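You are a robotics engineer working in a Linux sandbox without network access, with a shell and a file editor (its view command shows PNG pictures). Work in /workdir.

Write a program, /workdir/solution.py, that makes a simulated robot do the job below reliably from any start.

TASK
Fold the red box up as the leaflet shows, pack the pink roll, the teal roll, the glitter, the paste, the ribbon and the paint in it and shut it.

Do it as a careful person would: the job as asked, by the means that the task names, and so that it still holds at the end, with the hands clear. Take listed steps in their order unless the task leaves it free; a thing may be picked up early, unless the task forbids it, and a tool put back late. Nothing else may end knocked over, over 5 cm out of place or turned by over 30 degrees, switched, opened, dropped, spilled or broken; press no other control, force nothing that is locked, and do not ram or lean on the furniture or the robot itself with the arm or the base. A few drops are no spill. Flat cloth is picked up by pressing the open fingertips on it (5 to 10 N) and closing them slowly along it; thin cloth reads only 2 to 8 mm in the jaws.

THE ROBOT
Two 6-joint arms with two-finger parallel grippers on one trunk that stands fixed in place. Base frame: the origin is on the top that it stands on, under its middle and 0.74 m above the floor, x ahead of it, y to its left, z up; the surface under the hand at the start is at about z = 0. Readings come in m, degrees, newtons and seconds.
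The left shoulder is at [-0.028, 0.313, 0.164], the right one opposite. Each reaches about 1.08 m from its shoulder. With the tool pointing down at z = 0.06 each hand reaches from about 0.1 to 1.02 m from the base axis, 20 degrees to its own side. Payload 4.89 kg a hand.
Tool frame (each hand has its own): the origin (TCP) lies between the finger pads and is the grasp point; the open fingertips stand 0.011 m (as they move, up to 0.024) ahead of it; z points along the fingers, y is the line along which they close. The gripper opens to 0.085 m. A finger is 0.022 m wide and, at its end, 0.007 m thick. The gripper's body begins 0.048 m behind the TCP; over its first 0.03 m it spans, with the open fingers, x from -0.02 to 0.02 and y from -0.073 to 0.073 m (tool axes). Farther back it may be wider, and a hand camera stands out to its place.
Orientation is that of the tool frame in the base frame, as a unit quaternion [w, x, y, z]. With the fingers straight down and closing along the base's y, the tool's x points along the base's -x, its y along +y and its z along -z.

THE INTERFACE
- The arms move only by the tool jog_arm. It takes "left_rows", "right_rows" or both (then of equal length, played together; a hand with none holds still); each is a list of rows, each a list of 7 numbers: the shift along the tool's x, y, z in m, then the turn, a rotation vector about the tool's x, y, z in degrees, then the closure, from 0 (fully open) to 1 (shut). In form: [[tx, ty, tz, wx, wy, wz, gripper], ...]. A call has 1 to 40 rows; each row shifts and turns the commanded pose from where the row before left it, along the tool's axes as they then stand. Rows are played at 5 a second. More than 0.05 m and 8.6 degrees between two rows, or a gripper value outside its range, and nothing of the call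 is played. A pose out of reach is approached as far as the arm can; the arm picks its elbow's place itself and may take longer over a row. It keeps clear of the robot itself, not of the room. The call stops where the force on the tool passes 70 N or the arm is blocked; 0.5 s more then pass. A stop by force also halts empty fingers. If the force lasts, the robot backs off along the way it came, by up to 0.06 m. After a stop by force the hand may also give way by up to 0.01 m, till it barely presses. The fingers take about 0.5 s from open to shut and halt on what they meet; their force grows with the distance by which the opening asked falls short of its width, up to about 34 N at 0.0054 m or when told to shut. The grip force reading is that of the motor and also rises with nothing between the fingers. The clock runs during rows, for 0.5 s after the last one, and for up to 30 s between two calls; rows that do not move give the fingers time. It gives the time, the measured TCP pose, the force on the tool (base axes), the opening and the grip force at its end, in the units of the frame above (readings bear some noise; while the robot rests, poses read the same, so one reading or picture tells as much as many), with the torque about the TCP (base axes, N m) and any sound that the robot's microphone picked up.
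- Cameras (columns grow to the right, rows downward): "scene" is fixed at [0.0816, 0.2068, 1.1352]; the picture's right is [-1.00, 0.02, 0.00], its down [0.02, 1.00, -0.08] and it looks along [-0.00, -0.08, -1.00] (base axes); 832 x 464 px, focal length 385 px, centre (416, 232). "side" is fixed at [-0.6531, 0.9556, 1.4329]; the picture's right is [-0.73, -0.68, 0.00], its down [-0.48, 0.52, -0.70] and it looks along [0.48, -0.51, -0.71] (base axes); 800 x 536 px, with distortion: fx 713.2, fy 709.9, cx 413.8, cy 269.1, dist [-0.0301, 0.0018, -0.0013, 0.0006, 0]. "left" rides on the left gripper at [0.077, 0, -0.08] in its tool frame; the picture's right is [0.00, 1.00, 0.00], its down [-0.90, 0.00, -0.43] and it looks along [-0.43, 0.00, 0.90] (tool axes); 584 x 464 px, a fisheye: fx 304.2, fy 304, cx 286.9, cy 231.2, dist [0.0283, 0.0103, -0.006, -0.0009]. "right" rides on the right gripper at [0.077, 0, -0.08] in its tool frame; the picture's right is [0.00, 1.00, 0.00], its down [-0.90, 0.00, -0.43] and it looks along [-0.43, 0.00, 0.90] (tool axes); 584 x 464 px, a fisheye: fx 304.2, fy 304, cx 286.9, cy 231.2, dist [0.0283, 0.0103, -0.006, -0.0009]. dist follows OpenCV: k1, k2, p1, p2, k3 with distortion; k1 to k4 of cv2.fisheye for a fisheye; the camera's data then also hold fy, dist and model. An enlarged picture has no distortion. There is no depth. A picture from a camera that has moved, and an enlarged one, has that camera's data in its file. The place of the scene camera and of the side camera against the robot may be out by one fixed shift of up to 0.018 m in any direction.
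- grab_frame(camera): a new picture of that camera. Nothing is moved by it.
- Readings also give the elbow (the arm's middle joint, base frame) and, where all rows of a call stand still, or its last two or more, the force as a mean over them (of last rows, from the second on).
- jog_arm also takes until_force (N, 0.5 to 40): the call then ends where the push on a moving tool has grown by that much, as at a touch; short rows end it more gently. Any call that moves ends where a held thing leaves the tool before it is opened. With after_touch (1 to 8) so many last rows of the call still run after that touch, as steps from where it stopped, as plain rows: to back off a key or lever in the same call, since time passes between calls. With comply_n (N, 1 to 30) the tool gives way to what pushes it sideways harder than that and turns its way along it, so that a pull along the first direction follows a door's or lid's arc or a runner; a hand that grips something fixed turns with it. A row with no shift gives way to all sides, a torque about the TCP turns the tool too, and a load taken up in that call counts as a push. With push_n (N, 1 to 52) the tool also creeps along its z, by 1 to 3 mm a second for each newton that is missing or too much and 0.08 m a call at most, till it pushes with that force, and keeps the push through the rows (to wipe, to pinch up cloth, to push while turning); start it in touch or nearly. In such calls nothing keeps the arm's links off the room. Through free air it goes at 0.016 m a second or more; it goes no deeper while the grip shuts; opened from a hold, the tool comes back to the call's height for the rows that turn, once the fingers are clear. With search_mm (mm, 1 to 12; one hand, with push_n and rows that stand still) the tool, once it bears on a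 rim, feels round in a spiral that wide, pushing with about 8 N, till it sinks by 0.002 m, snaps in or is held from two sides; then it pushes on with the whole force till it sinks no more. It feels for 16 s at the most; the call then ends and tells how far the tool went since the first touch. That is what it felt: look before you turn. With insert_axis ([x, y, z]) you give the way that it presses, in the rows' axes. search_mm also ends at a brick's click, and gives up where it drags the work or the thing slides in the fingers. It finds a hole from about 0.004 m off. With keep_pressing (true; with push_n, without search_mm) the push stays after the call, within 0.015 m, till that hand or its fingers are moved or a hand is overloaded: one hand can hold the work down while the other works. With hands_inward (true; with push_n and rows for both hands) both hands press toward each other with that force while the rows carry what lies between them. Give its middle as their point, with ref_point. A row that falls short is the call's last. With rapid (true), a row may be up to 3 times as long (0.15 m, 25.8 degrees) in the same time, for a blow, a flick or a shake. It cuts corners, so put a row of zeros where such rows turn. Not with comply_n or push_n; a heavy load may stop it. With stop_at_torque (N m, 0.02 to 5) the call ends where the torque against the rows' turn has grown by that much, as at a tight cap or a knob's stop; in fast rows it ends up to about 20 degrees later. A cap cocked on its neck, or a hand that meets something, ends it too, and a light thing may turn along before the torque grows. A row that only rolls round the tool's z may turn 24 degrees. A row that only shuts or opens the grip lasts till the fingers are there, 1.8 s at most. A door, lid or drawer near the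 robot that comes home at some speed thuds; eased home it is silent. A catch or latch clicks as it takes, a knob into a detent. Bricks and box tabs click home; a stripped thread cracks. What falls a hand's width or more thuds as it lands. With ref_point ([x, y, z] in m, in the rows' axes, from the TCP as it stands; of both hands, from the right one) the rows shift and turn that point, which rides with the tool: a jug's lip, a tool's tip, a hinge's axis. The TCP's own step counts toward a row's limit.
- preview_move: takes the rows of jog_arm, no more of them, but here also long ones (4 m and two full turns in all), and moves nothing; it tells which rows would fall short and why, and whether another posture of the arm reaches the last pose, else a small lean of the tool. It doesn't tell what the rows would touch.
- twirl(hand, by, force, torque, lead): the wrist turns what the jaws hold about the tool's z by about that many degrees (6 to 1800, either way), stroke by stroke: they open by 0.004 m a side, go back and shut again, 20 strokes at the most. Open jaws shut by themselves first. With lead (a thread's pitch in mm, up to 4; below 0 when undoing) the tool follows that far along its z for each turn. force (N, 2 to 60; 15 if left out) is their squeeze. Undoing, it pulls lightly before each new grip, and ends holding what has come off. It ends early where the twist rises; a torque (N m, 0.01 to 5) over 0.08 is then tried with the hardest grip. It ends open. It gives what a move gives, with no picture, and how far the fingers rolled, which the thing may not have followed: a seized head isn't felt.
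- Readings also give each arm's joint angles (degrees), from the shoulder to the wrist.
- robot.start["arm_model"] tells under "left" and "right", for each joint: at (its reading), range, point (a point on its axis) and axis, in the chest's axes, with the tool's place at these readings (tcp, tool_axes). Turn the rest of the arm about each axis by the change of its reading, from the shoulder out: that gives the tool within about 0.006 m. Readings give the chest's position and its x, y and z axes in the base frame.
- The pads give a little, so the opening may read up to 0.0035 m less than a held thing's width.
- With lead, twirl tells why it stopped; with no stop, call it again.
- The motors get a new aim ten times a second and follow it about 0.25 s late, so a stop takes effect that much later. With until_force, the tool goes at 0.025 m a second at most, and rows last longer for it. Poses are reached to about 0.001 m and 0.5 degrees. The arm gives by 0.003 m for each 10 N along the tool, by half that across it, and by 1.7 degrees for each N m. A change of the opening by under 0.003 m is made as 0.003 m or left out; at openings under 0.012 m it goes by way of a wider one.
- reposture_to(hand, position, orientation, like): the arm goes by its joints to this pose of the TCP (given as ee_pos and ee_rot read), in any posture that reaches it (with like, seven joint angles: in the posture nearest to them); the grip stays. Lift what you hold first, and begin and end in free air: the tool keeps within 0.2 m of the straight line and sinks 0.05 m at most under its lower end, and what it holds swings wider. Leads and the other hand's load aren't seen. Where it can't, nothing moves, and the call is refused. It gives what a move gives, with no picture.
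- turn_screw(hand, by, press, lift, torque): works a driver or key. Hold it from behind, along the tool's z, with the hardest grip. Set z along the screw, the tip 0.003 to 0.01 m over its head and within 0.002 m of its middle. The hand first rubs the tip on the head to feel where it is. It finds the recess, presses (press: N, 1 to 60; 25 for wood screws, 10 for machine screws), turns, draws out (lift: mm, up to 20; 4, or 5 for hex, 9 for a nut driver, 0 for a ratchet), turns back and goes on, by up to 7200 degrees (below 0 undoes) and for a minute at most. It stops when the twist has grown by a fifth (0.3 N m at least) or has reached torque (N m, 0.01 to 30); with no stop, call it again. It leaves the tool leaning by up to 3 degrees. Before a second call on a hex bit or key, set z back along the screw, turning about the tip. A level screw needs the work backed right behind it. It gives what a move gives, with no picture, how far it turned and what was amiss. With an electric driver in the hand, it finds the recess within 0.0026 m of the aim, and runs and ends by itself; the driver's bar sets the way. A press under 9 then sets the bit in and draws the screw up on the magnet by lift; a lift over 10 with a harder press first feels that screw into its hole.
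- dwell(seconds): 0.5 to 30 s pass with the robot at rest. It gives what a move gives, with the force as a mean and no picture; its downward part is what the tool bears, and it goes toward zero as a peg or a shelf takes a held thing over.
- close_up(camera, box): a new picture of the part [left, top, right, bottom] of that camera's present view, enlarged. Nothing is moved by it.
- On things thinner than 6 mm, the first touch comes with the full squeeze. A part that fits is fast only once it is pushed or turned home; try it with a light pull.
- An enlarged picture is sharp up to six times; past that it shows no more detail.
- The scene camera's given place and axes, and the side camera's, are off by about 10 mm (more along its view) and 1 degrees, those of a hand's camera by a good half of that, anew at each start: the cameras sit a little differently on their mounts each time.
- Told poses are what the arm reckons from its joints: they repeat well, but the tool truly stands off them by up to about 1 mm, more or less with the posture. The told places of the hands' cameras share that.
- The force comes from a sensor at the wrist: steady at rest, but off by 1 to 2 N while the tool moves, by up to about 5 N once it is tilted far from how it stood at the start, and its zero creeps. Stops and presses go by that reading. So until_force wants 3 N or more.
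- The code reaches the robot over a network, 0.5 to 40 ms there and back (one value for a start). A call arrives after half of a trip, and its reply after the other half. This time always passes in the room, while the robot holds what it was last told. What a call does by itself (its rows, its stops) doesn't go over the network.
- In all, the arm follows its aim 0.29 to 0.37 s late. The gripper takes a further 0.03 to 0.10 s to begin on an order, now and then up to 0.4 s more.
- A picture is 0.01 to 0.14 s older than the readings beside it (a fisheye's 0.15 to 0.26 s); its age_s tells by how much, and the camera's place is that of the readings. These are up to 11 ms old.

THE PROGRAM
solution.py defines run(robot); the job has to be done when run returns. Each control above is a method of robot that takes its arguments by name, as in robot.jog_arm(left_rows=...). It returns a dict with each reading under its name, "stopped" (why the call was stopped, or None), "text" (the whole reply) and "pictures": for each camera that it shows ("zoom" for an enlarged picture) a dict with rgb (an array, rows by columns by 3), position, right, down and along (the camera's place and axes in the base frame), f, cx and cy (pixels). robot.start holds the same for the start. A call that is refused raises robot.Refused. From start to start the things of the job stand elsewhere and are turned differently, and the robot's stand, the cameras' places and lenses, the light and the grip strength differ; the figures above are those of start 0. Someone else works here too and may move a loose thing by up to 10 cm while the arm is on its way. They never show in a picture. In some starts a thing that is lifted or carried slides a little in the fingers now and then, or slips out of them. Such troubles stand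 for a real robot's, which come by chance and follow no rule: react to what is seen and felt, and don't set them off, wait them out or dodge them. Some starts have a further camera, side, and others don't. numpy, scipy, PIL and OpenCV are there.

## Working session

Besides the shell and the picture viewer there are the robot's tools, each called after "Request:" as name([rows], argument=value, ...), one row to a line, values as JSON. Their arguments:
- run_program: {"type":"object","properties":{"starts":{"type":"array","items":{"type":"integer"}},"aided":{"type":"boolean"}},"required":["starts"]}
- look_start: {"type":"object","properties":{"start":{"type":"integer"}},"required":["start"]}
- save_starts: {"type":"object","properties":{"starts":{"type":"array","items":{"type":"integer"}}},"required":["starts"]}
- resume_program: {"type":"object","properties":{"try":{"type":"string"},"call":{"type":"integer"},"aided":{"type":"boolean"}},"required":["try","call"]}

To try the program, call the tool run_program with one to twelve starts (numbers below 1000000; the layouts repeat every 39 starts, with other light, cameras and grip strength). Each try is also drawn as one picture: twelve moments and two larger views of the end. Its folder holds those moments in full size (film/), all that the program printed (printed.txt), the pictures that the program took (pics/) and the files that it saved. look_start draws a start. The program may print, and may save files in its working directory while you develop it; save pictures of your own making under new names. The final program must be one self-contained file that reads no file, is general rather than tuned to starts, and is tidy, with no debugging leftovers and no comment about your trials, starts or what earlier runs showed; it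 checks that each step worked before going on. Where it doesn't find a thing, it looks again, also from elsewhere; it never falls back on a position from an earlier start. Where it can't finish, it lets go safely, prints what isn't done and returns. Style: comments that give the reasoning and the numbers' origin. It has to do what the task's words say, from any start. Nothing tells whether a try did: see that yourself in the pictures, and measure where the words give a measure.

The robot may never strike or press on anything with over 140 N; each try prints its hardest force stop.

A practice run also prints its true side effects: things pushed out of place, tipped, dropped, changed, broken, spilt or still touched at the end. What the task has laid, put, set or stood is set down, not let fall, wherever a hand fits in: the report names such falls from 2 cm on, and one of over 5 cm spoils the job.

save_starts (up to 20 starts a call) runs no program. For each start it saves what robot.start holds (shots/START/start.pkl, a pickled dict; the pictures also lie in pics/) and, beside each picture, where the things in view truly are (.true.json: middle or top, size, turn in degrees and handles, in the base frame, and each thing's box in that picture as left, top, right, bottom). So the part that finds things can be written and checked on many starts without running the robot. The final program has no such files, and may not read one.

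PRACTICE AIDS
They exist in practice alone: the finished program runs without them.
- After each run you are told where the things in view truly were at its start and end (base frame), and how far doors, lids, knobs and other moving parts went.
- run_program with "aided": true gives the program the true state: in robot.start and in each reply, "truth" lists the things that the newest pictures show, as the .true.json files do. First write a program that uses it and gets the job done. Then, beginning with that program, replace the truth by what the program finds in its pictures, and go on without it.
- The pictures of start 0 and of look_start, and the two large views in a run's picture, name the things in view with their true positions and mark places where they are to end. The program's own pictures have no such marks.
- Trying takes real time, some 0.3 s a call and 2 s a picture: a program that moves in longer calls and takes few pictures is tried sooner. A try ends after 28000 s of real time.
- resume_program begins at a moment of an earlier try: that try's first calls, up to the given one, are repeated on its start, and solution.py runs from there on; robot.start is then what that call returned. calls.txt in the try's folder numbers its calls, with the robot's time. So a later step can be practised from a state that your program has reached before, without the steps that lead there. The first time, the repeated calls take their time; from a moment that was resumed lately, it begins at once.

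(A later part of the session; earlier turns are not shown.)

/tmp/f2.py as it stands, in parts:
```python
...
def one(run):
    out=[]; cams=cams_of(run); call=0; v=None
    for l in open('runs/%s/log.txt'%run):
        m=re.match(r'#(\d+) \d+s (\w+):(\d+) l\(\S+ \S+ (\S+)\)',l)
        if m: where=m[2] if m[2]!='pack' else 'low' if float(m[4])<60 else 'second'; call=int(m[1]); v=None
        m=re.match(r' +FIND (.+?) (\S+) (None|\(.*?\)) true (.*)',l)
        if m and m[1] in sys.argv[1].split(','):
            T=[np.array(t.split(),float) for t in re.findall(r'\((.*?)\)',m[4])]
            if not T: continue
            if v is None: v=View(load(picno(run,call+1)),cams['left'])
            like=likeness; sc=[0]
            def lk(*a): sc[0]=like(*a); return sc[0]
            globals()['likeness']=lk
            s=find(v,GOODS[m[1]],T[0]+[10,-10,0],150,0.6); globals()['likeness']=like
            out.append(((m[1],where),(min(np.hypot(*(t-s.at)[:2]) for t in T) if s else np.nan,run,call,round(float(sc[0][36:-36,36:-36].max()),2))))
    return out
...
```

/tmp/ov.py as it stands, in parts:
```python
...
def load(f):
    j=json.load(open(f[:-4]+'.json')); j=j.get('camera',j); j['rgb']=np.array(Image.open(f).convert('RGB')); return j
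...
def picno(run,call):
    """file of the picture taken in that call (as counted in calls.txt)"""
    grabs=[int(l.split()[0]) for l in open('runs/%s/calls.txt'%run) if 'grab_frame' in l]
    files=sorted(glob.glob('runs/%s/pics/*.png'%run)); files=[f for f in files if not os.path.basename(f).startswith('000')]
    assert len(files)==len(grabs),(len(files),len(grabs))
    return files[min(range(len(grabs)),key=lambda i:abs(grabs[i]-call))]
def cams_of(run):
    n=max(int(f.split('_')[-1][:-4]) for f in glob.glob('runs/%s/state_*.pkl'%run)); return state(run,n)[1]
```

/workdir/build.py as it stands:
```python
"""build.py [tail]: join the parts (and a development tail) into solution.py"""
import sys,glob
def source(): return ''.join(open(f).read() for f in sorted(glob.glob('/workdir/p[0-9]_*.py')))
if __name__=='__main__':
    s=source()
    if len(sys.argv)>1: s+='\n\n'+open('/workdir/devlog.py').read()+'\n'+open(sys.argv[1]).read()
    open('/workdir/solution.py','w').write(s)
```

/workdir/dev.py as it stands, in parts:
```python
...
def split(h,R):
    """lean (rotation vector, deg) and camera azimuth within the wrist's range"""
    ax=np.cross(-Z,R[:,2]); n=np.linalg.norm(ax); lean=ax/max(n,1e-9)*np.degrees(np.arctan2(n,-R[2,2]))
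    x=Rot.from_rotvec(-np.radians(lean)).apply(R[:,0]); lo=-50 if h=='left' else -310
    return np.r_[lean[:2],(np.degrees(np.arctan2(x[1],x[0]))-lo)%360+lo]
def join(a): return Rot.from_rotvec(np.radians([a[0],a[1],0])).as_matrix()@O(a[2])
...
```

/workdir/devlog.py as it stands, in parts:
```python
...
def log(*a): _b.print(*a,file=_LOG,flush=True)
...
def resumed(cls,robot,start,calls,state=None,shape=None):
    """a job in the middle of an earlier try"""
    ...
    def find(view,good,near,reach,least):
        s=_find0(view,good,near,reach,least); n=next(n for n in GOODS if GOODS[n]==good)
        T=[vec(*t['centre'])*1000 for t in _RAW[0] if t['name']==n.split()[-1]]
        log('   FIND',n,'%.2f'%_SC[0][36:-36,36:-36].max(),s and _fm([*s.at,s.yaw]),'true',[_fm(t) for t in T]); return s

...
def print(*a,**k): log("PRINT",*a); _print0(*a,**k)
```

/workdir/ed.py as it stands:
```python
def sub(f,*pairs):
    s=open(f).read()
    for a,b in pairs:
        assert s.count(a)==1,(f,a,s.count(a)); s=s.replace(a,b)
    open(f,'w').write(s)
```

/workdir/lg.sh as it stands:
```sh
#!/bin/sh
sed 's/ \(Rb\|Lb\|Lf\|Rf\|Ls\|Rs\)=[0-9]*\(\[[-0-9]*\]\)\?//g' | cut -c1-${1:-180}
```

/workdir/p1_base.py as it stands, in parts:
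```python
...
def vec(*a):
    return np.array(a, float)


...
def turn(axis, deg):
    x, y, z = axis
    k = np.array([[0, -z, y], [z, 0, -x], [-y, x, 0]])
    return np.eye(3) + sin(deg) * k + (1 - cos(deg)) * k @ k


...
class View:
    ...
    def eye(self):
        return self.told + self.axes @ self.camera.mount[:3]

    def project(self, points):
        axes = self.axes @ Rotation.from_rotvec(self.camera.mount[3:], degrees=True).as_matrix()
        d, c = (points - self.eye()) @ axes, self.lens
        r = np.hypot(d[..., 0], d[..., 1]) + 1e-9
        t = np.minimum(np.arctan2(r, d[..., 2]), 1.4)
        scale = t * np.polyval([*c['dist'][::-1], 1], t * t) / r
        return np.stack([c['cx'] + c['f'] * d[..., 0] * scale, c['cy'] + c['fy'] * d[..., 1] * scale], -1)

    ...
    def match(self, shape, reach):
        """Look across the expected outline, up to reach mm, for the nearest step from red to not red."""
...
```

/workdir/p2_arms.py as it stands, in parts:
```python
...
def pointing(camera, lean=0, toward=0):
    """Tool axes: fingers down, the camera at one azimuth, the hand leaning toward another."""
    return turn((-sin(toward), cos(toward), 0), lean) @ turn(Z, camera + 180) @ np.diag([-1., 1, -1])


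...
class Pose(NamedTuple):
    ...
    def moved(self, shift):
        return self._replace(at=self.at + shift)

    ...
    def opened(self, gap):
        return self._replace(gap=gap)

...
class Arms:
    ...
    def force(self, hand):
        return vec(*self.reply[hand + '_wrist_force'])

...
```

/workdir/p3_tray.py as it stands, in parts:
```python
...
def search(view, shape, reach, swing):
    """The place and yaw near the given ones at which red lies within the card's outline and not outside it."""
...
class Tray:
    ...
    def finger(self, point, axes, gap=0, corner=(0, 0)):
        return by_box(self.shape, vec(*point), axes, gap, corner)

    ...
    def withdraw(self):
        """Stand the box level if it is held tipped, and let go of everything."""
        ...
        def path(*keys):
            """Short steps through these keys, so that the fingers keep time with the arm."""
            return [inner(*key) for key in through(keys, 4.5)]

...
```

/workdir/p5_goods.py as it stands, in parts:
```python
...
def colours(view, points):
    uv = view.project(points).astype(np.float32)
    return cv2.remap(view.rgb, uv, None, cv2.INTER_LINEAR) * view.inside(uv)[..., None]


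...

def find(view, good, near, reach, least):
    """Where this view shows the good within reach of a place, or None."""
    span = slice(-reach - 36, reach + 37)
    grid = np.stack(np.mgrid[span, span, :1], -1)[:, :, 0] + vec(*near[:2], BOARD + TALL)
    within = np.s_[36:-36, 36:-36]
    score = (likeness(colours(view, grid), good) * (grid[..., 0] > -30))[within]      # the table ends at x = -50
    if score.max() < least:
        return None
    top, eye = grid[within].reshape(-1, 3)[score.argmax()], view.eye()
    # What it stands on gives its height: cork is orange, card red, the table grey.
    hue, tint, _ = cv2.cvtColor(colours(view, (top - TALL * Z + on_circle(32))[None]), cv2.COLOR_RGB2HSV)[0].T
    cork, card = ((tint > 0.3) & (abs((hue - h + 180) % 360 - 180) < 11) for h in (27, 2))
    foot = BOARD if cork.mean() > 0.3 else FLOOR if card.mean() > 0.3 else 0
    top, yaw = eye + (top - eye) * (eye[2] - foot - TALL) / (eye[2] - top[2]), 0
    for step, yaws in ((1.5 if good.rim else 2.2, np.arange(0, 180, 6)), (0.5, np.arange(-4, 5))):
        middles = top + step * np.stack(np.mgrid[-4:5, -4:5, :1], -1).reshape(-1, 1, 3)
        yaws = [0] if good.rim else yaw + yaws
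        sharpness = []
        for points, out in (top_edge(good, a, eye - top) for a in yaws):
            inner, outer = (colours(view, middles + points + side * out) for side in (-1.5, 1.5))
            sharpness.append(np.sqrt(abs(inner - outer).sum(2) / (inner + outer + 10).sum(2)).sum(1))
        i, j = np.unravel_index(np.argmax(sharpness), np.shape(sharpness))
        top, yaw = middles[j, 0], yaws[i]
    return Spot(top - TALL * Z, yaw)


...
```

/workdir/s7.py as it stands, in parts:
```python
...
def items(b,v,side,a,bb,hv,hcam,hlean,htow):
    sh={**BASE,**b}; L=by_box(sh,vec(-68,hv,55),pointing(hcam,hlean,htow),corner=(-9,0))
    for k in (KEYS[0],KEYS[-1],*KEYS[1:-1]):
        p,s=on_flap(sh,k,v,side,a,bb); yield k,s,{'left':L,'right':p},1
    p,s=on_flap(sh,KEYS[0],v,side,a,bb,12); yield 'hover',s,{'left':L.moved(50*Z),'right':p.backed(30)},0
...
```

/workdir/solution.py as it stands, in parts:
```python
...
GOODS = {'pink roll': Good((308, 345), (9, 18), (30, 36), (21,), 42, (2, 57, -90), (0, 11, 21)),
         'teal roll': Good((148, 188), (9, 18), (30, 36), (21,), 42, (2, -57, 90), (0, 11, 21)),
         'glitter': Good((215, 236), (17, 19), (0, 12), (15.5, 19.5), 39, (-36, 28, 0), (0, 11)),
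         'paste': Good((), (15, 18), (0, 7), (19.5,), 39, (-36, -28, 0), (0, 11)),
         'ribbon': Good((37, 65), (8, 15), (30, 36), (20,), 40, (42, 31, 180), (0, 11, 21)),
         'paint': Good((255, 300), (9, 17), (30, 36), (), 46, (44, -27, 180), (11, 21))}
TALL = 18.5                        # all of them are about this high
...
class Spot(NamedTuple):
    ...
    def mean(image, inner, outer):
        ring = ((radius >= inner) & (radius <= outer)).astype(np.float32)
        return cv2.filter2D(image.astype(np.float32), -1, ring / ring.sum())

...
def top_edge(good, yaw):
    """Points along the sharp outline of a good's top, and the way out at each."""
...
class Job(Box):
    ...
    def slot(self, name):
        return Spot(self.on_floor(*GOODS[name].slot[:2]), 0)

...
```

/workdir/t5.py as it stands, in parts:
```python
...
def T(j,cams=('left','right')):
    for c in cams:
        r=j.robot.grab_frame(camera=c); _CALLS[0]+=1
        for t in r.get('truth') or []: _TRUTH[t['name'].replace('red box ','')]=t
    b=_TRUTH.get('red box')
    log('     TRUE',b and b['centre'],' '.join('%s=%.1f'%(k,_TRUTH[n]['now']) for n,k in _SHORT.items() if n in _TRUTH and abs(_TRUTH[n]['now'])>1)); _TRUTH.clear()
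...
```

```bash
cd /workdir && python3 -c "
import json,glob
for f in glob.glob('shots/0/pics/*scene*.true.json')+glob.glob('shots/0/*scene*.true.json'):
    j=json.load(open(f)); j=j if isinstance(j,list) else j.get('things',j)
    for t in j:
        if t['name'] in('paint','ribbon','roll','paste','glitter'): print(t)
" | cut -c1-200
cat > /tmp/pv.py <<'E'
exec(open('/tmp/ov.py').read())
ims=[]
for a in sys.argv[1:]:
    run,call=a.split(':'); call=int(call); cams=cams_of(run); v=View(load(picno(run,call+1)),cams['left'])
    L=open('runs/%s/log.txt'%run).read().split('\n'); i=next(i for i,l in enumerate(L) if l.startswith('#%d '%call))
    l=next(l for l in L[i:] if 'FIND paint' in l); T=np.array(re.findall(r"'\((.*?)\)'",l)[0].split(),float)
    s=find(v,GOODS['paint'],T+[10,-10,0],150,0.6); print(a,T,s)
    im=cv2.resize(v.lens['rgb'],None,fx=2,fy=2).copy()
    if s:
        p,o=top_edge(GOODS['paint'],s.yaw,v.eye()-s.at-TALL*Z)
        for q in v.project(p+s.at+TALL*Z): cv2.circle(im,(int(q[0]*2),int(q[1]*2)),2,(0,255,0),-1)
    c=(v.project(T[None])[0]*2).astype(int); im=cv2.copyMakeBorder(im,160,160,160,160,0); ims.append(im[c[1]:c[1]+320,c[0]:c[0]+320])
while len(ims)%4: ims.append(0*ims[0])
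Image.fromarray(np.vstack([np.hstack(ims[i:i+4]) for i in range(0,len(ims),4)])).save('/tmp/o.png')
E
python3 /tmp/pv.py 052_start28:187 052_start29:205 052_start30:197 052_start28:200 052_start31:208 052_start33:182 054_start50:231 051_start25:218
```

```text
{'name': 'roll', 'centre': [0.048, -0.142, 0.017], 'size': [0.042, 0.042, 0.018], 'yaw': -90.0, 'tilt': 0, 'foot_top_z': [0.008, 0.026], 'box': [411, 133, 426, 149]}
{'name': 'roll', 'centre': [0.048, -0.218, 0.017], 'size': [0.042, 0.042, 0.018], 'yaw': -90.0, 'tilt': 0, 'foot_top_z': [0.008, 0.026], 'box': [411, 107, 425, 123]}
{'name': 'glitter', 'centre': [0.12, -0.142, 0.018], 'size': [0.039, 0.039, 0.019], 'yaw': -90.0, 'tilt': 0, 'foot_top_z': [0.008, 0.027], 'box': [387, 133, 400, 148]}
{'name': 'paste', 'centre': [0.12, -0.218, 0.018], 'size': [0.039, 0.039, 0.019], 'yaw': -90.0, 'tilt': 0, 'foot_top_z': [0.008, 0.027], 'box': [386, 108, 400, 123]}
{'name': 'ribbon', 'centre': [0.192, -0.142, 0.017], 'size': [0.04, 0.04, 0.018], 'yaw': -90.0, 'tilt': 0, 'foot_top_z': [0.008, 0.026], 'box': [362, 133, 376, 149]}
{'name': 'paint', 'centre': [0.192, -0.218, 0.017], 'size': [0.046, 0.034, 0.018], 'yaw': -90.0, 'tilt': 0, 'foot_top_z': [0.008, 0.026], 'box': [363, 107, 375, 124]}
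052_start28:187 [ 194. -215.   17.] Spot(at=array([ 185.2, -198.4,    8. ]), yaw=np.int64(152))
052_start29:205 [ 192. -218.   17.] Spot(at=array([ 187.4, -209.8,    8. ]), yaw=np.int64(65))
052_start30:197 [ 213. -216.   17.] Spot(at=array([ 215.2, -207.2,    8. ]), yaw=np.int64(92))
052_start28:200 [ 194. -215.   17.] Spot(at=array([ 200.8, -215. ,    8. ]), yaw=np.int64(88))
052_start31:208 [ 205. -218.   17.] Spot(at=array([ 212.8, -218. ,    8. ]), yaw=np.int64(86))
052_start33:182 [ 193. -220.   17.] Spot(at=array([ 196.4, -227.8,    8. ]), yaw=np.int64(92))
054_start50:231 [305.  33.  12.] Spot(at=array([277.25544329,  58.66539852,   3.        ]), yaw=np.int64(148))
051_start25:218 [305.  28.  12.] Spot(at=array([302.01783156,  40.15729837,   3.        ]), yaw=np.int64(57))
```

View /tmp/o.png

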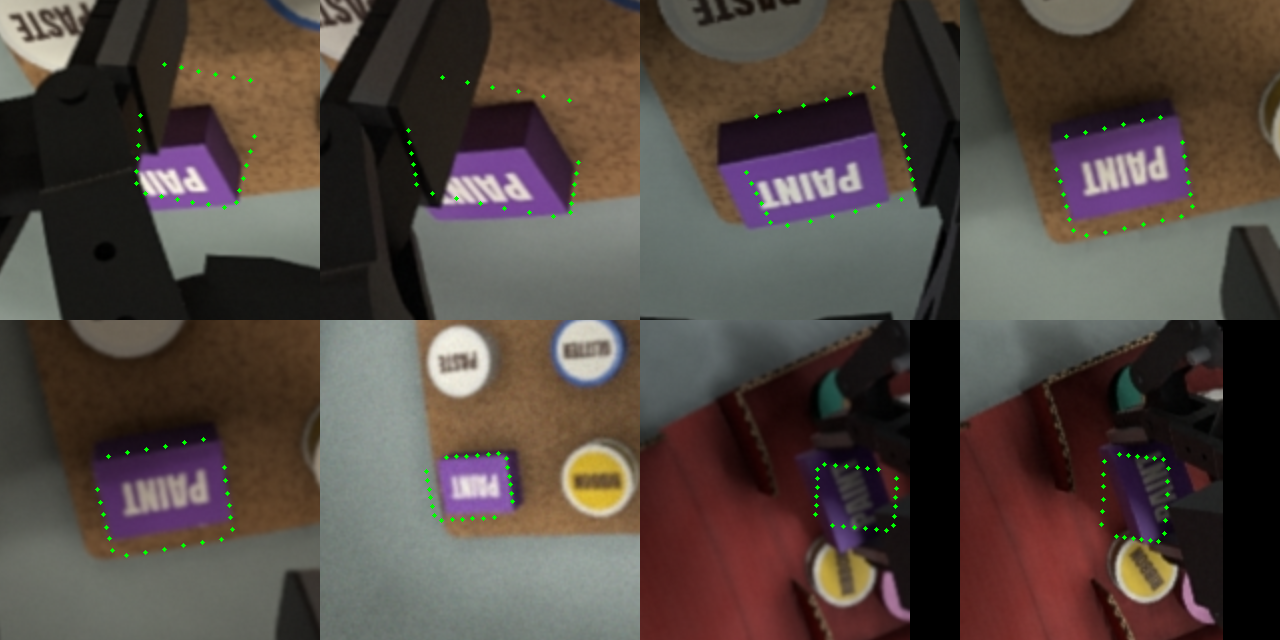

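```bash
cd /workdir && python3 - <<'E'
from ed import sub
sub('p5_goods.py',
('''            sharpness.append(np.sqrt(abs(inner - outer).sum(2) / (inner + outer + 10).sum(2)).sum(1))
''','''            sharpness.append(contrast(good, inner, outer).sum(1))
'''),
('''def find(view''','''def contrast(good, inner, outer):
    """How sharp an edge is between these colours. For the paint only the step from purple (0.1 or more) counts."""
    if good.rim:
        return np.sqrt(abs(inner - outer).sum(2) / (inner + outer + 10).sum(2))
    inner, outer = (np.clip(rgb @ vec(0, -1, 1) / (rgb.sum(2) + 10), 0, PUR) for rgb in (inner, outer))
    return inner - outer


def find(view'''))
E
sed -i 's/if v is None: v=View(load(picno(run,call+1)),cams\[.left.\])/if v is None: v=View(load(nextpic(run,tm)),cams["left"])/; s/m=re.match(r.#(\\d+) \\d+s (\\w+)/m0=re.match(r"#\\d+ (\\d+)s",l); tm=int(m0[1]) if m0 else tm\n        &/; s/out=\[\]; cams=cams_of(run); call=0/tm=0; out=[]; cams=cams_of(run); call=0/' /tmp/f2.py
cat >> /tmp/ov.py <<'E'
def nextpic(run,t):
    """the picture taken at that robot time"""
    grabs=[float(l.split()[1]) for l in open('runs/%s/calls.txt'%run) if 'grab_frame' in l]
    files=sorted(glob.glob('runs/%s/pics/*.png'%run)); files=[f for f in files if not os.path.basename(f).startswith('000')]
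    return files[min(range(len(grabs)),key=lambda i:abs(grabs[i]-t))]
E
sed -i "s/PUR) for/0.1) for/" p5_goods.py; sed -i 's/150,0.6)/150,0.6 if where!="low" or len(sys.argv)<0 else 0.6)/' /tmp/f2.py;  python3 /tmp/f2.py paint 051 052 054 2>&1 | cut -c1-330
```

```text
('paint', 'inspect') 30 miss 0 med 1.4 [] scores [0.87   0.8825 0.89  ]
('paint', 'low') 156 miss 46 med 1.5 [(7.9, '052_start28', 187, 0.89), (4.1, '052_start30', 175, 0.96), (6.2, '052_start30', 186, 0.86), (6.9, '052_start33', 207, 0.82)] scores [0.08 0.53 0.88]
('paint', 'second') 19 miss 0 med 0.9 [] scores [0.85  0.915 0.93 ]
('paint', 'seek') 33 miss 0 med 1.8 [(3.9, '054_start51', 203, 0.95)] scores [0.9  0.92 0.93]
```

```bash
cd /workdir && cat > /tmp/f3.py <<'E'
exec(open('/tmp/ov.py').read())
from multiprocessing import Pool
def one(run):
    cams=cams_of(run); L=open('runs/%s/log.txt'%run).read().split('\n'); out=[]; tm=0; last=''
    y0=[t for t in json.load(open(glob.glob('shots/%d/pics/*scene*.true.json'%(int(run[-2:])%39))[0])) if t['name']=='paint'][0]['yaw']
    for i,l in enumerate(L):
        m=re.match(r'#\d+ (\d+)s (\w+):\d+ l\(\S+ \S+ (\S+)\).*? w(\S+)',l)
        if m: tm=int(m[1]); last=m
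        m=re.match(r' +FIND paint (\S+) (None|\(.*?\)) true (.*)',l)
        if m and last[2]=='pack' and 'FIND' not in L[i-1]+L[i+1]:
            T=np.array(re.findall(r'\((.*?)\)',m[3])[0].split(),float)
            s=find(View(load(nextpic(run,tm)),cams['left']),GOODS['paint'],T+[10,-10,0],150,0.6)
            out.append('%s %s %s'%(run[-2:],s and np.round((s.at-T)[:2],1),s and (s.yaw-y0+90)%180-90))
    return out
print(' | '.join(sum(Pool(4).map(one,[os.path.basename(d) for a in sys.argv[1:] for d in sorted(glob.glob('runs/%s_*'%a))]),[])))
E
python3 /tmp/f3.py 052 054
```

```text
multiprocessing.pool.RemoteTraceback: 
"""
Traceback (most recent call last):
  File "/tmp/f3.py", line 5, in one
    y0=[t for t in json.load(open(glob.glob('shots/%d/pics/*scene*.true.json'%(int(run[-2:])%39))[0])) if t['name']=='paint'][0]['yaw']
                                                                                                          ~^^^^^^^^
TypeError: string indices must be integers, not 'str'
"""

The above exception was the direct cause of the following exception:

Traceback (most recent call last):
  File "/tmp/f3.py", line 15, in <module>
    print(' | '.join(sum(Pool(4).map(one,[os.path.basename(d) for a in sys.argv[1:] for d in sorted(glob.glob('runs/%s_*'%a))]),[])))
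                         ~~~~~~~~~~~^^^^^^^^^^^^^^^^^^^^^^^^^^^^^^^^^^^^^^^^^^^^^^^^^^^^^^^^^^^^^^^^^^^^^^^^^^^^^^^^^^^^^^^^^^^
TypeError: string indices must be integers, not 'str'
```

```bash
cd /workdir && sed -i "s/'%(int(run\[-2:\])%39))\[0\])) if/'%(int(run[-2:])%39))[0]))['things'] if/" /tmp/f3.py && python3 /tmp/f3.py 052 054 2>&1 | tail -3
```

```text
28 [-0.8  0.5] -2.0 | 29 [-0.3  0. ] -1.0 | 30 [0.7 0.5] -1.0 | 31 [-0.3  0. ] 0.0 | 32 [-0.3  0. ] 0.0 | 33 [0.7 0. ] -1.0 | 34 [0.7 1. ] 0.0 | 36 [ 0.7 -0.5] -1.0 | 37 [-0.3  0.5] -2.0 | 38 [-0.8  1.5] -2.0 | 44 [ 1.  -0.5] -1.0 | 45 [-1.8  1. ] -2.0 | 46 [-1.3  0. ] -2.0 | 47 [-0.7  0.2] -2.0 | 47 [0.2 0. ] -3.0 | 48 [1.2 0. ] -1.0 | 49 [ 0.2 -1. ] -1.0 | 50 [-0.6 -1.6] -2.0 | 51 [1.2 0. ] 0.0 | 52 [-0.8 -0.5] -1.0 | 54 [-0.5  0. ] 0.0 | 55 [-0.8  0.5] -1.0 | 55 [-1.  -0.3] 4.0 | 56 [0.2 0. ] -2.0 | 57 [ 0.  -1.1] -2.0 | 57 [ 0.3 -0.5] -1.0
```

```bash
cd /workdir && cat > /tmp/f4.py <<'E'
exec(open('/tmp/ov.py').read())
import collections
R=collections.defaultdict(list)
for d in [d for a in sys.argv[1:] for d in sorted(glob.glob('runs/%s_*'%a))]:
    L=open(d+'/log.txt').read().split('\n'); box=None
    for i,l in enumerate(L):
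        m=re.search(r'LOOK pack:\d+ ok \d+ \S+ (\S+) (\S+) (\S+)',l)
        if m: box=[float(x) for x in m.groups()]
        if re.match(r'#\d+ \d+s inspect',l):
            m=re.match(r' +FIND (.+?) (\S+) (None|\(.*?\)) true (.*)',L[i+1])
            if m[3]=='None': print(d,m[1],'None'); continue
            p=np.array(m[3][1:-1].split(),float); o=((p[:3]-vec(*box[:2],0))@turn(Z,box[2]))[:2]-GOODS[m[1]].slot[:2]
            R[m[1]].append((o,d[5:]))
for k,r in R.items():
    o=np.array([x[0] for x in r]); print(k,len(o),'mean',o.mean(0).round(1),'sd',o.std(0).round(1),[(x[1],x[0].round(1).tolist()) for x in r if np.hypot(*x[0])>3.5])
E
python3 /tmp/f4.py 051 052 054
```

```text
pink roll 31 mean [ 0.5 -0.1] sd [1.7 0.8] [('051_start24', [5.5, 1.9])]
teal roll 31 mean [ 0.2 -0.4] sd [1.7 1. ] [('051_start24', [4.6, -2.5]), ('051_start25', [3.3, -1.5])]
glitter 31 mean [-0.1  0.4] sd [1.1 1.6] [('052_start32', [-1.5, 3.3]), ('052_start45', [0.0, 7.2])]
paste 30 mean [ 1.  -0.1] sd [1.1 0.8] [('051_start23', [3.5, -0.2])]
ribbon 30 mean [ 1.  -0.1] sd [1.  1.1] [('051_start21', [1.4, 4.2])]
paint 30 mean [ 1.7 -0. ] sd [2.5 1.2] [('054_start55', [13.4, -3.8])]
```

```bash
cd /workdir && cat > t6.py <<'E'
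def run(robot):
    j=resumed(Job,robot,53,131,'054_start53/state_125.pkl'); a=j.arms
    a.aim['left']=j.finger((-63.7,12,25.5),pointing(90,0,180),9.3,(0,9.3/2)).opened(0)
    a.aim['right']=a.aim['right'].opened(0).moved(-a.force('right')/vec(5,5,3.3))
    jog=robot.jog_arm
    def spy_(**k):
        for h,r in k.items(): log(h,np.round(r,3).tolist())
        r=jog(**k); log(r['text']); return r
    a.robot.jog_arm=spy_
    j.withdraw()
E
python3 build.py t6.py
```

```text
(no output)
```

Request:
resume_program(try="054_start53", call=131, aided=false)

```text
start 53: the program crashed; ended at 285 s after 1 calls; force stops 0; side effects: kit box is still touched; picture: runs/057_start53/film.png
truly, at the start (base frame, m): red box middle [0.17, 0.096, 0.002], turned -84.0 degrees; roll middle [0.064, -0.144, 0.017], turned -90.0 degrees; red box inside top [0.172, 0.097, 0.003], turned -84.0 degrees; roll middle [0.065, -0.22, 0.017], turned -90.0 degrees; glitter middle [0.136, -0.143, 0.018], turned -90.0 degrees; paste middle [0.137, -0.219, 0.018], turned -90.0 degrees; ribbon middle [0.208, -0.143, 0.017], turned -90.0 degrees; paint middle [0.209, -0.219, 0.017], turned -90.0 degrees; crimper leaflet middle [0.634, -0.15, 0.633], turned -90.0 degrees; red box right lid wing middle [0.372, 0.015, 0.002], turned to 0.0 degrees (shut 90.0, open 0.0); red box right back ear middle [0.278, -0.005, 0.002], turned to 0.0 degrees (shut 90.0, open 0.0); red box lid middle [0.358, 0.116, 0.002], turned to 0.0 degrees (shut 90.0, open 0.0); red box lid flap middle [0.445, 0.124, 0.002], turned to 0.0 degrees (shut 90.0, open 0.0); red box back wall middle [0.267, 0.106, 0.002], turned to -0.0 degrees (shut 90.0, open 0.0); red box right side middle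 [0.181, -0.015, 0.002], turned to -0.0 degrees (shut 90.0, open 0.0); doll leaflet middle [0.634, 0.3, 0.633], turned -90.0 degrees
truly, at the end (base frame, m): red box middle [0.285, 0.048, 0.001], turned -101.0 degrees; roll middle [0.064, -0.144, 0.017], turned -90.0 degrees; red box inside top [0.287, 0.048, 0.003], turned -101.0 degrees; roll middle [0.065, -0.22, 0.017], turned -90.0 degrees; glitter middle [0.136, -0.143, 0.018], turned -90.0 degrees; paste middle [0.137, -0.219, 0.018], turned -90.0 degrees; ribbon middle [0.208, -0.143, 0.017], turned -90.0 degrees; paint middle [0.209, -0.219, 0.017], turned -90.0 degrees; red box inner wall middle [0.191, 0.066, 0.062], turned to -7.0 degrees (shut 90.0, open 0.0); red box wall top middle [0.178, 0.068, 0.037], turned to 83.7 degrees (shut 90.0, open 0.0); red box left back ear middle [0.365, 0.096, 0.031], turned to 86.8 degrees (shut 90.0, open 0.0); red box front wall middle [0.196, 0.065, 0.018], turned to 39.5 degrees (shut 90.0, open 0.0); red box left front ear middle [0.224, 0.122, 0.031], turned to 78.6 degrees (shut 90.0, open 0.0); red box back wall middle [0.381, 0.03, 0.002], turned to 0.1 degrees (shut 90.0, open 0.0); red box left side middle [0.302, 0.137, 0.027], turned to 81.6 degrees (shut 90.0, open 0.0); red box right front ear middle [0.202, 0.0, 0.032], turned to 80.0 degrees (shut 90.0, open 0.0)
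truly, parts that move: red box right lid wing turns from 90 (shut) to 0 (open) degrees: 0 at the start, 0 to 0.2 on the way, 0.2 at the end; red box right back ear turns from 90 (shut) to 0 (open) degrees: 0 at the start, -9.3 to 155.3 on the way, 88.4 at the end; red box lid turns from 90 (shut) to 0 (open) degrees: 0 at the start, -0.1 to 0 on the way, -0.1 at the end; red box lid flap turns from 90 (shut) to 0 (open) degrees: 0 at the start, 0 to 0.3 on the way, 0.3 at the end; red box back wall turns from 90 (shut) to 0 (open) degrees: -0 at the start, -0 to 0.2 on the way, 0.1 at the end; red box right side turns from 90 (shut) to 0 (open) degrees: -0 at the start, -0 to 139.1 on the way, 80.4 at the end; red box right front ear turns from 90 (shut) to 0 (open) degrees: -0 at the start, -9.4 to 141 on the way, 80 at the end; red box left back ear turns from 90 (shut) to 0 (open) degrees: 0 at the start, -0.5 to 152.6 on the way, 86.8 at the end
Traceback (most recent call last):
  File "solution.py", line 1432, in run
    j.withdraw()
    ~~~~~~~~~~^^
  File "solution.py", line 628, in withdraw
    return self.draw_back(*HANDS)
           ~~~~~~~~~~~~~~^^^^^^^^
  File "solution.py", line 645, in draw_back
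    self.arms.move(**max(options, key=lambda option: min(self.arms.plan(option)[1], 0)))
    ~~~~~~~~~~~~~~^^^^^^^^^^^^^^^^^^^^^^^^^^^^^^^^^^^^^^^^^^^^^^^^^^^^^^^^^^^^^^^^^^^^^^
  File "solution.py", line 455, in move
    self.note(reply)
    ~~~~~~~~~^^^^^^^
  File "solution.py", line 1357, in _note
    _note0(self,reply)
    ~~~~~~^^^^^^^^^^^^
  File "solution.py", line 488, in note
    raise Trouble('an arm was stopped: ' + (reply['stopped'] or 'it fell short'))
<run_path>.Trouble: an arm was stopped: it fell short
```

```bash
cd /workdir && cut -c1-700 runs/057_start53/log.txt
```

```text
left_rows [[0.0, 0.0, 0.0, 0.0, 0.0, 0.0, 0.411], [0.0, 0.0, 0.0, 0.0, 0.0, 0.0, 0.411], [0.0, 0.0, 0.0, 0.0, 0.0, 0.0, 0.411], [0.0, 0.0, -0.011, 0.0, 0.0, 0.0, 0.411], [0.0, 0.0, -0.011, 0.0, 0.0, 0.0, 0.411], [0.0, 0.0, -0.011, 0.0, 0.0, 0.0, 0.411], [0.0, 0.0, -0.011, 0.0, 0.0, 0.0, 0.411], [0.0, 0.0, -0.023, 0.0, 0.0, 0.0, 0.411], [0.0, 0.0, -0.023, 0.0, 0.0, 0.0, 0.411], [0.0, 0.0, 0.0, 0.0, 0.0, 0.0, 0.411]]
right_rows [[0.0, 0.0, 0.0, -0.0, 0.0, -0.0, 1.0], [0.0, 0.0, 0.0, 0.0, 0.0, 0.0, 1.0], [0.0, 0.0, 0.0, 0.0, 0.0, 0.0, 1.0], [0.0, 0.0, -0.011, -0.0, 0.0, -0.0, 1.0], [0.0, 0.0, -0.011, 0.0, -0.0, -0.0, 1.0], [0.0, 0.0, -0.011, 0.0, -0.0, -0.0, 1.0], [0.0, 0.0, -0.011, 0.0, -0.0, 0.0, 1.0], [-0.009, -0.0, -0.024, -0.0, 0.0, -0.0, 1.0], [-0.009, -0.0, -0.024, 0.0, -0.0, 0.0, 1.0], [-0.009, -0.0, -0.024, 0.0, -0.0, 0.0, 1.0]]
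time: 284.7
left_ee_pos: [0.2069, 0.0748, 0.0618]
left_ee_rot: [-0.024, 0.769, 0.638, -0.019]
left_wrist_force: [-0.2, -0.1, 0.4]
left_ft_torque: [0.03, -0.04, 0.01]
left_grip_width: 0.0501
left_grasp_force: 0.0
left_joint angles: [44.7, -1.9, 0.0, 137.5, 132.6, 88.1, -56.0]
left_elbow: [0.0452, 0.4251, 0.5891]
left hand out of reach, approached as far as the arm can: row 1 (row 1: the arm can't take that pose from this posture; short by 0.0 m and 3.0 degrees)
right_ee_pos: [0.331, 0.0652, 0.0286]
right_ee_rot: [-0.02, 0.978, -0.093, -0.186]
right_wrist_force: [3.9, -3.5, 21.3]
right_ft_torque: [-0.05, -0.25, 0.01]
right_grip_width: 0.0
right_grasp_force: 34.2
right_joint angles: [39.4, 26.5, 0.0, 106.4, 118.9, 73.4, -131.8]
right_elbow: [0.2019, -0.2951, 0.545]
left joints allow a turn about the tool's z of: [110.0, -230.0]
right joints allow a turn about the tool's z of: [300.0, -40.0]
chest position: [-0.0, 0.0, 0.1638]
chest axes: [[1.0, 0.0, 0.0002], [0.0, 1.0, 0.0], [-0.0002, 0.0, 1.0]]
head pan, tilt: [-2.7, 71.6]
#132 285s draw_back:645 l(-77.6 11.1 41.6) F(-0.2 -0.1 0.4) w50.1 | r(38.6 25.4 6.6) F(4.5 -2.7 21.3) w0.0  
```

```bash
cd /workdir && grep -n "raise_front\|roll_front\|PRINT" runs/054_start51/log.txt | head -32 | ./lg.sh 190; for r in runs/05[124]_*; do grep "LOOK raise_front" $r/log.txt | tail -1 | grep -o " F=.*" | tr '\n' '|'; done
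```

```text
77:#92 173s raise_front:832 l(-192.8 30.1 109.7) F(-0.1 0.5 0.3) w0.0 | r(34.4 24.9 110.3) F(0.6 1.5 0.5) w0.0  
78:  #94 LOOK raise_front:832 ok 160 0.01 276.2 52.4 -9.3 [279 51 -10]
80:#96 177s raise_front:832 l(-193.3 30.9 5.5) F(0.3 0.4 0.2) w0.0 | r(34.4 25.0 6.5) F(-0.7 -3.3 28.6) w0.0  
86:#102 190s raise_front:837 l(-173.9 30.6 37.0) F(-11.6 1.3 6.5) w0.0 | r(35.8 25.7 6.4) F(3.1 -1.4 26.9) w0.0  
87:#103 192s raise_front:838 l(-193.1 30.8 59.9) F(0.0 -0.3 0.2) w0.0 | r(35.8 25.7 6.4) F(2.8 -1.2 27.4) w0.0  
88:  #104 LOOK raise_front:839 gauge T=2[5] I=0[11]
89:#105 194s raise_front:840 l(-193.0 30.2 8.0) F(0.8 0.2 0.4) w0.0 | r(35.8 25.7 6.4) F(2.8 -1.2 27.0) w0.0  
98:#114 210s raise_front:837 l(-169.1 30.3 36.3) F(-5.1 0.6 1.4) w0.0 | r(36.0 25.9 6.4) F(3.5 -0.7 26.9) w0.0  
99:#115 212s raise_front:838 l(-193.1 30.4 59.6) F(-0.1 -0.6 -0.8) w0.0 | r(35.9 26.0 6.4) F(3.7 -0.8 26.8) w0.0  
100:  #116 LOOK raise_front:839 gauge T=1[5] I=0[11]
101:#117 214s raise_front:840 l(-192.6 30.0 8.0) F(0.1 0.3 0.0) w0.0 | r(35.9 26.0 6.4) F(3.1 -0.4 26.7) w0.0  
109:#125 229s raise_front:837 l(-168.6 30.2 35.2) F(-5.3 0.4 1.3) w0.0 | r(36.0 26.1 6.4) F(3.4 -0.2 27.0) w0.0  
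110:#126 232s raise_front:838 l(-193.0 30.7 59.7) F(-0.4 0.1 -0.1) w0.0 | r(36.0 26.2 6.4) F(3.1 0.1 26.6) w0.0  
111:  #127 LOOK raise_front:839 gauge T=1[6] I=0[11]
112:#128 234s raise_front:840 l(-192.8 30.1 8.1) F(0.6 0.1 0.7) w0.0 | r(36.0 26.2 6.4) F(3.2 -0.1 26.5) w0.0  
114:#130 241s raise_front:842 l(-74.1 29.8 75.6) F(-0.0 0.9 0.4) w0.0 | r(35.8 26.2 6.4) F(2.9 0.3 26.5) w0.0  
115:#131 243s raise_front:843 l(-74.3 29.8 75.5) F(0.1 1.0 0.4) w0.0 | r(35.8 26.2 6.4) F(2.9 0.2 26.4) w0.0  
116:#132 246s raise_front:844 l(-152.3 30.8 118.9) F(-0.7 0.4 -0.2) w0.0 | r(35.7 26.2 6.4) F(2.8 0.3 26.6) w0.0  
117:  #133 LOOK raise_front:845 gauge F=1[-0] T=1 I=0[10]
118:#134 255s roll_front:867 l(-37.7 12.0 53.1) F(0.5 0.2 0.3) w0.0 | r(35.6 26.2 6.4) F(2.2 0.3 26.7) w0.0  
119:PRINT trying again: the inner wall is not under the finger
123:#138 274s raise_front:832 l(-192.1 30.7 110.1) F(0.1 -0.5 -0.2) w0.0 | r(34.8 25.5 110.0) F(-0.3 1.1 0.4) w0.0  
124:  #140 LOOK raise_front:832 ok 160 0.01 277.7 52.3 -9.2 [280 51 -10] F=0 T=0[5] I=38[10]
126:#142 278s raise_front:832 l(-192.7 30.7 5.1) F(-0.1 -0.4 0.1) w0.0 | r(34.6 25.2 6.5) F(-1.2 -3.0 28.2) w0.0  
128:#144 285s raise_front:842 l(-73.9 30.3 76.6) F(-2.2 -0.4 1.5) w0.0 | r(36.6 25.8 6.2) F(5.4 0.6 25.3) w0.0  
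129:#145 287s raise_front:843 l(-74.1 30.3 76.3) F(-1.4 0.6 2.3) w0.0 | r(36.5 25.9 6.2) F(5.0 0.8 25.3) w0.0  
130:#146 290s raise_front:844 l(-151.7 30.3 119.7) F(-0.3 -0.5 0.0) w0.0 | r(36.4 25.8 6.2) F(5.3 0.5 25.3) w0.0  
131:  #147 LOOK raise_front:845 gauge F=38 T=0[10] I=38[37]
132:#148 299s roll_front:867 l(-31.3 11.8 63.6) F(7.9 4.0 24.5) w0.0 | r(36.2 25.8 6.2) F(4.3 0.3 25.6) w0.0  
133:#149 302s roll_front:873 l(-57.1 11.8 61.7) F(0.1 -1.1 2.5) w0.0 | r(35.9 25.8 6.2) F(4.0 0.4 25.8) w0.0  
134:#150 309s roll_front:874 l(-59.7 12.0 25.4) F(2.2 0.1 3.8) w28.5 | r(35.8 25.8 6.2) F(3.4 0.8 25.8) w0.0  
135:#151 311s roll_front:878 l(-65.9 12.5 23.9) F(6.7 -1.1 -2.0) w10.6 | r(33.3 25.9 6.4) F(-4.1 1.1 27.5) w0.0  
 F=50 T=15[6] I=0[14]| F=49 T=15[5] I=0[13]| F=56 T=5[7] I=0[12]| F=49 T=15[8] I=0[12]| F=50 T=16[7] I=0[14]| F=50 T=14[6] I=0[13]| F=51 T=10[8] I=0[11]| F=50 T=14[7] I=0[12]| F=49 T=14[6] I=0[13]| F=49 T=15[9] I=0[9]| F=51 T=15[7] I=0[13]| F=50 T=13[10] I=0[8]| F=49 T=14[11] I=0[8]| F=50 T=14[7] I=0[12]| F=55 T=7[7] I=0[11]| F=50 T=15[6] I=0[13]| F=49 T=14[11] I=0[8]| F=53 T=8[5] I=0[13]| F=49 T=14[10] I=0[9]| F=50 T=13[1] I=0[17]| F=51 T=10[4] I=0[14]| F=50 T=15[8] I=0[12]| F=50 T=16[9] I=0[12]| F=50 T=14[5] I=0[14]| F=49 T=15[7] I=0[12]| F=38 T=0[10] I=38[37]| F=49 T=16[4] I=0[18]| F=50 T=15[8] I=0[15]| F=49 T=14[7] I=0[12]| F=51 T=10[6] I=0[12]| F=50 T=15[10] I=0[9]| F=49 T=15[6] I=0[13]|
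```

```bash
cd /workdir && for r in runs/05[124]_*; do awk -v r=${r:5:3}_${r: -2} '/raise_front/ && /^#/ {h=p; p=$0} /LOOK raise_front.*gauge/ && !/ F=/ {split(h,a," "); printf "%s %s %s %s ", r, a[7], a[9], a[6]; for(i=5;i<=NF;i++) if ($i ~ /^(T|I)=/) printf "%s ", $i; printf "| "}' $r/log.txt; done; echo; grep -h "LOOK raise_front:8[23][0-9] ok" runs/054*/log.txt | cut -d' ' -f7-15
```

```text
051_20 F(-11.8 6.4) 37.5) T=15[3] I=0[12] | 051_21 F(-11.1 6.5) 37.5) T=15[4] I=0[12] | 051_22 F(-11.1 5.7) 37.8) T=5[6] I=0[11] | 051_22 F(-4.9 1.2) 36.5) T=5[6] I=0[11] | 051_22 F(-4.5 0.7) 36.9) T=5[6] I=0[11] | 051_23 F(-12.1 5.7) 37.1) T=7[5] I=0[10] | 051_23 F(-4.2 0.2) 36.2) T=8[6] I=0[11] | 051_23 F(-4.5 -0.1) 36.2) T=15[6] I=0[11] | 051_24 F(-12.8 7.6) 37.7) T=16[5] I=0[12] | 051_25 F(-11.3 6.1) 36.8) T=14[4] I=0[12] | 051_26 F(-10.1 5.0) 37.5) T=10[7] I=0[10] | 051_27 F(-11.4 6.6) 37.4) T=14[6] I=0[10] | 052_28 F(-11.0 7.7) 37.1) T=14[4] I=0[12] | 052_29 F(-9.1 3.5) 37.5) T=15[8] I=0[8] | 052_30 F(-12.1 7.1) 37.5) T=15[4] I=0[11] | 052_31 F(-9.0 4.2) 37.1) T=13[8] I=0[8] | 052_32 F(-8.8 3.6) 36.8) T=14[9] I=0[7] | 052_33 F(-11.1 4.9) 36.9) T=14[5] I=0[10] | 052_34 F(-12.2 6.5) 37.1) T=7[6] I=0[10] | 052_34 F(-4.6 0.5) 36.2) T=7[6] I=0[10] | 052_34 F(-5.4 1.0) 35.5) T=7[6] I=0[10] | 052_36 F(-11.4 6.8) 37.1) T=15[4] I=0[12] | 052_37 F(-8.3 3.5) 37.2) T=14[9] I=0[7] | 052_38 F(-11.2 6.9) 37.4) T=8[4] I=0[12] | 052_44 F(-8.8 4.0) 37.2) T=14[8] I=0[8] | 052_45 F(-0.9 0.3) 38.6) T=-1[-0] | 052_45 F(-12.5 6.8) 36.5) T=2[0] I=0[13] | 052_45 F(-5.4 1.7) 35.8) T=13[0] I=0[14] | 054_46 F(-11.9 7.7) 37.8) T=10[3] I=0[13] | 054_47 F(-11.4 6.3) 37.6) T=15[6] I=0[11] | 054_48 F(-11.5 5.9) 37.1) T=16[6] I=0[10] | 054_49 F(-10.4 6.6) 37.7) T=14[3] I=0[12] | 054_50 F(-12.3 6.9) 37.9)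 T=15[6] I=0[11] | 054_51 F(-11.6 6.5) 37.0) T=2[5] I=0[11] | 054_51 F(-5.1 1.4) 36.3) T=1[5] I=0[11] | 054_51 F(-5.3 1.3) 35.2) T=1[6] I=0[11] | 054_52 F(-7.1 3.6) 37.2) T=16[2] I=0[16] | 054_53 F(-12.9 7.7) 37.8) T=15[4] I=0[12] | 054_54 F(-11.1 5.4) 37.3) T=14[5] I=0[11] | 054_55 F(-13.0 7.2) 37.4) T=10[4] I=0[11] | 054_56 F(-9.7 4.0) 37.3) T=15[8] I=0[8] | 054_57 F(-7.7 3.4) 36.1) T=15[5] I=0[12] | 
181 0.01 280.6 47.7 -9.2 [281 48 -9] Ls=79[81]
169 0.02 275.6 50.9 -9.1 [277 50 -9] Ls=79[81]
154 0.02 272.8 47.7 -8.9 [275 47 -9] Ls=80[82]
152 0.03 276.9 48.5 -6.5 [278 49 -6] Ls=80[82]
159 0.02 276.3 45.0 -9.6 [277 46 -10] Ls=80[82]
160 0.01 276.2 52.4 -9.3 [279 51 -10] Ls=79[81]
160 0.01 277.7 52.3 -9.2 [280 51 -10] Ls=79[81]
171 0.02 277.5 49.4 -7.6 [278 49 -8] Ls=80[82]
163 0.02 278.1 48.5 -11.3 [280 48 -11] Ls=80[82]
161 0.02 271.6 49.5 -7.2 [272 49 -7] Ls=79[81]
175 0.02 276.7 48.1 -10.1 [278 49 -10] Ls=79[81]
169 0.02 272.9 50.2 -10.5 [274 50 -11] Ls=81[82]
167 0.02 276.6 50.8 -7.8 [277 50 -8] Ls=80[82]
```

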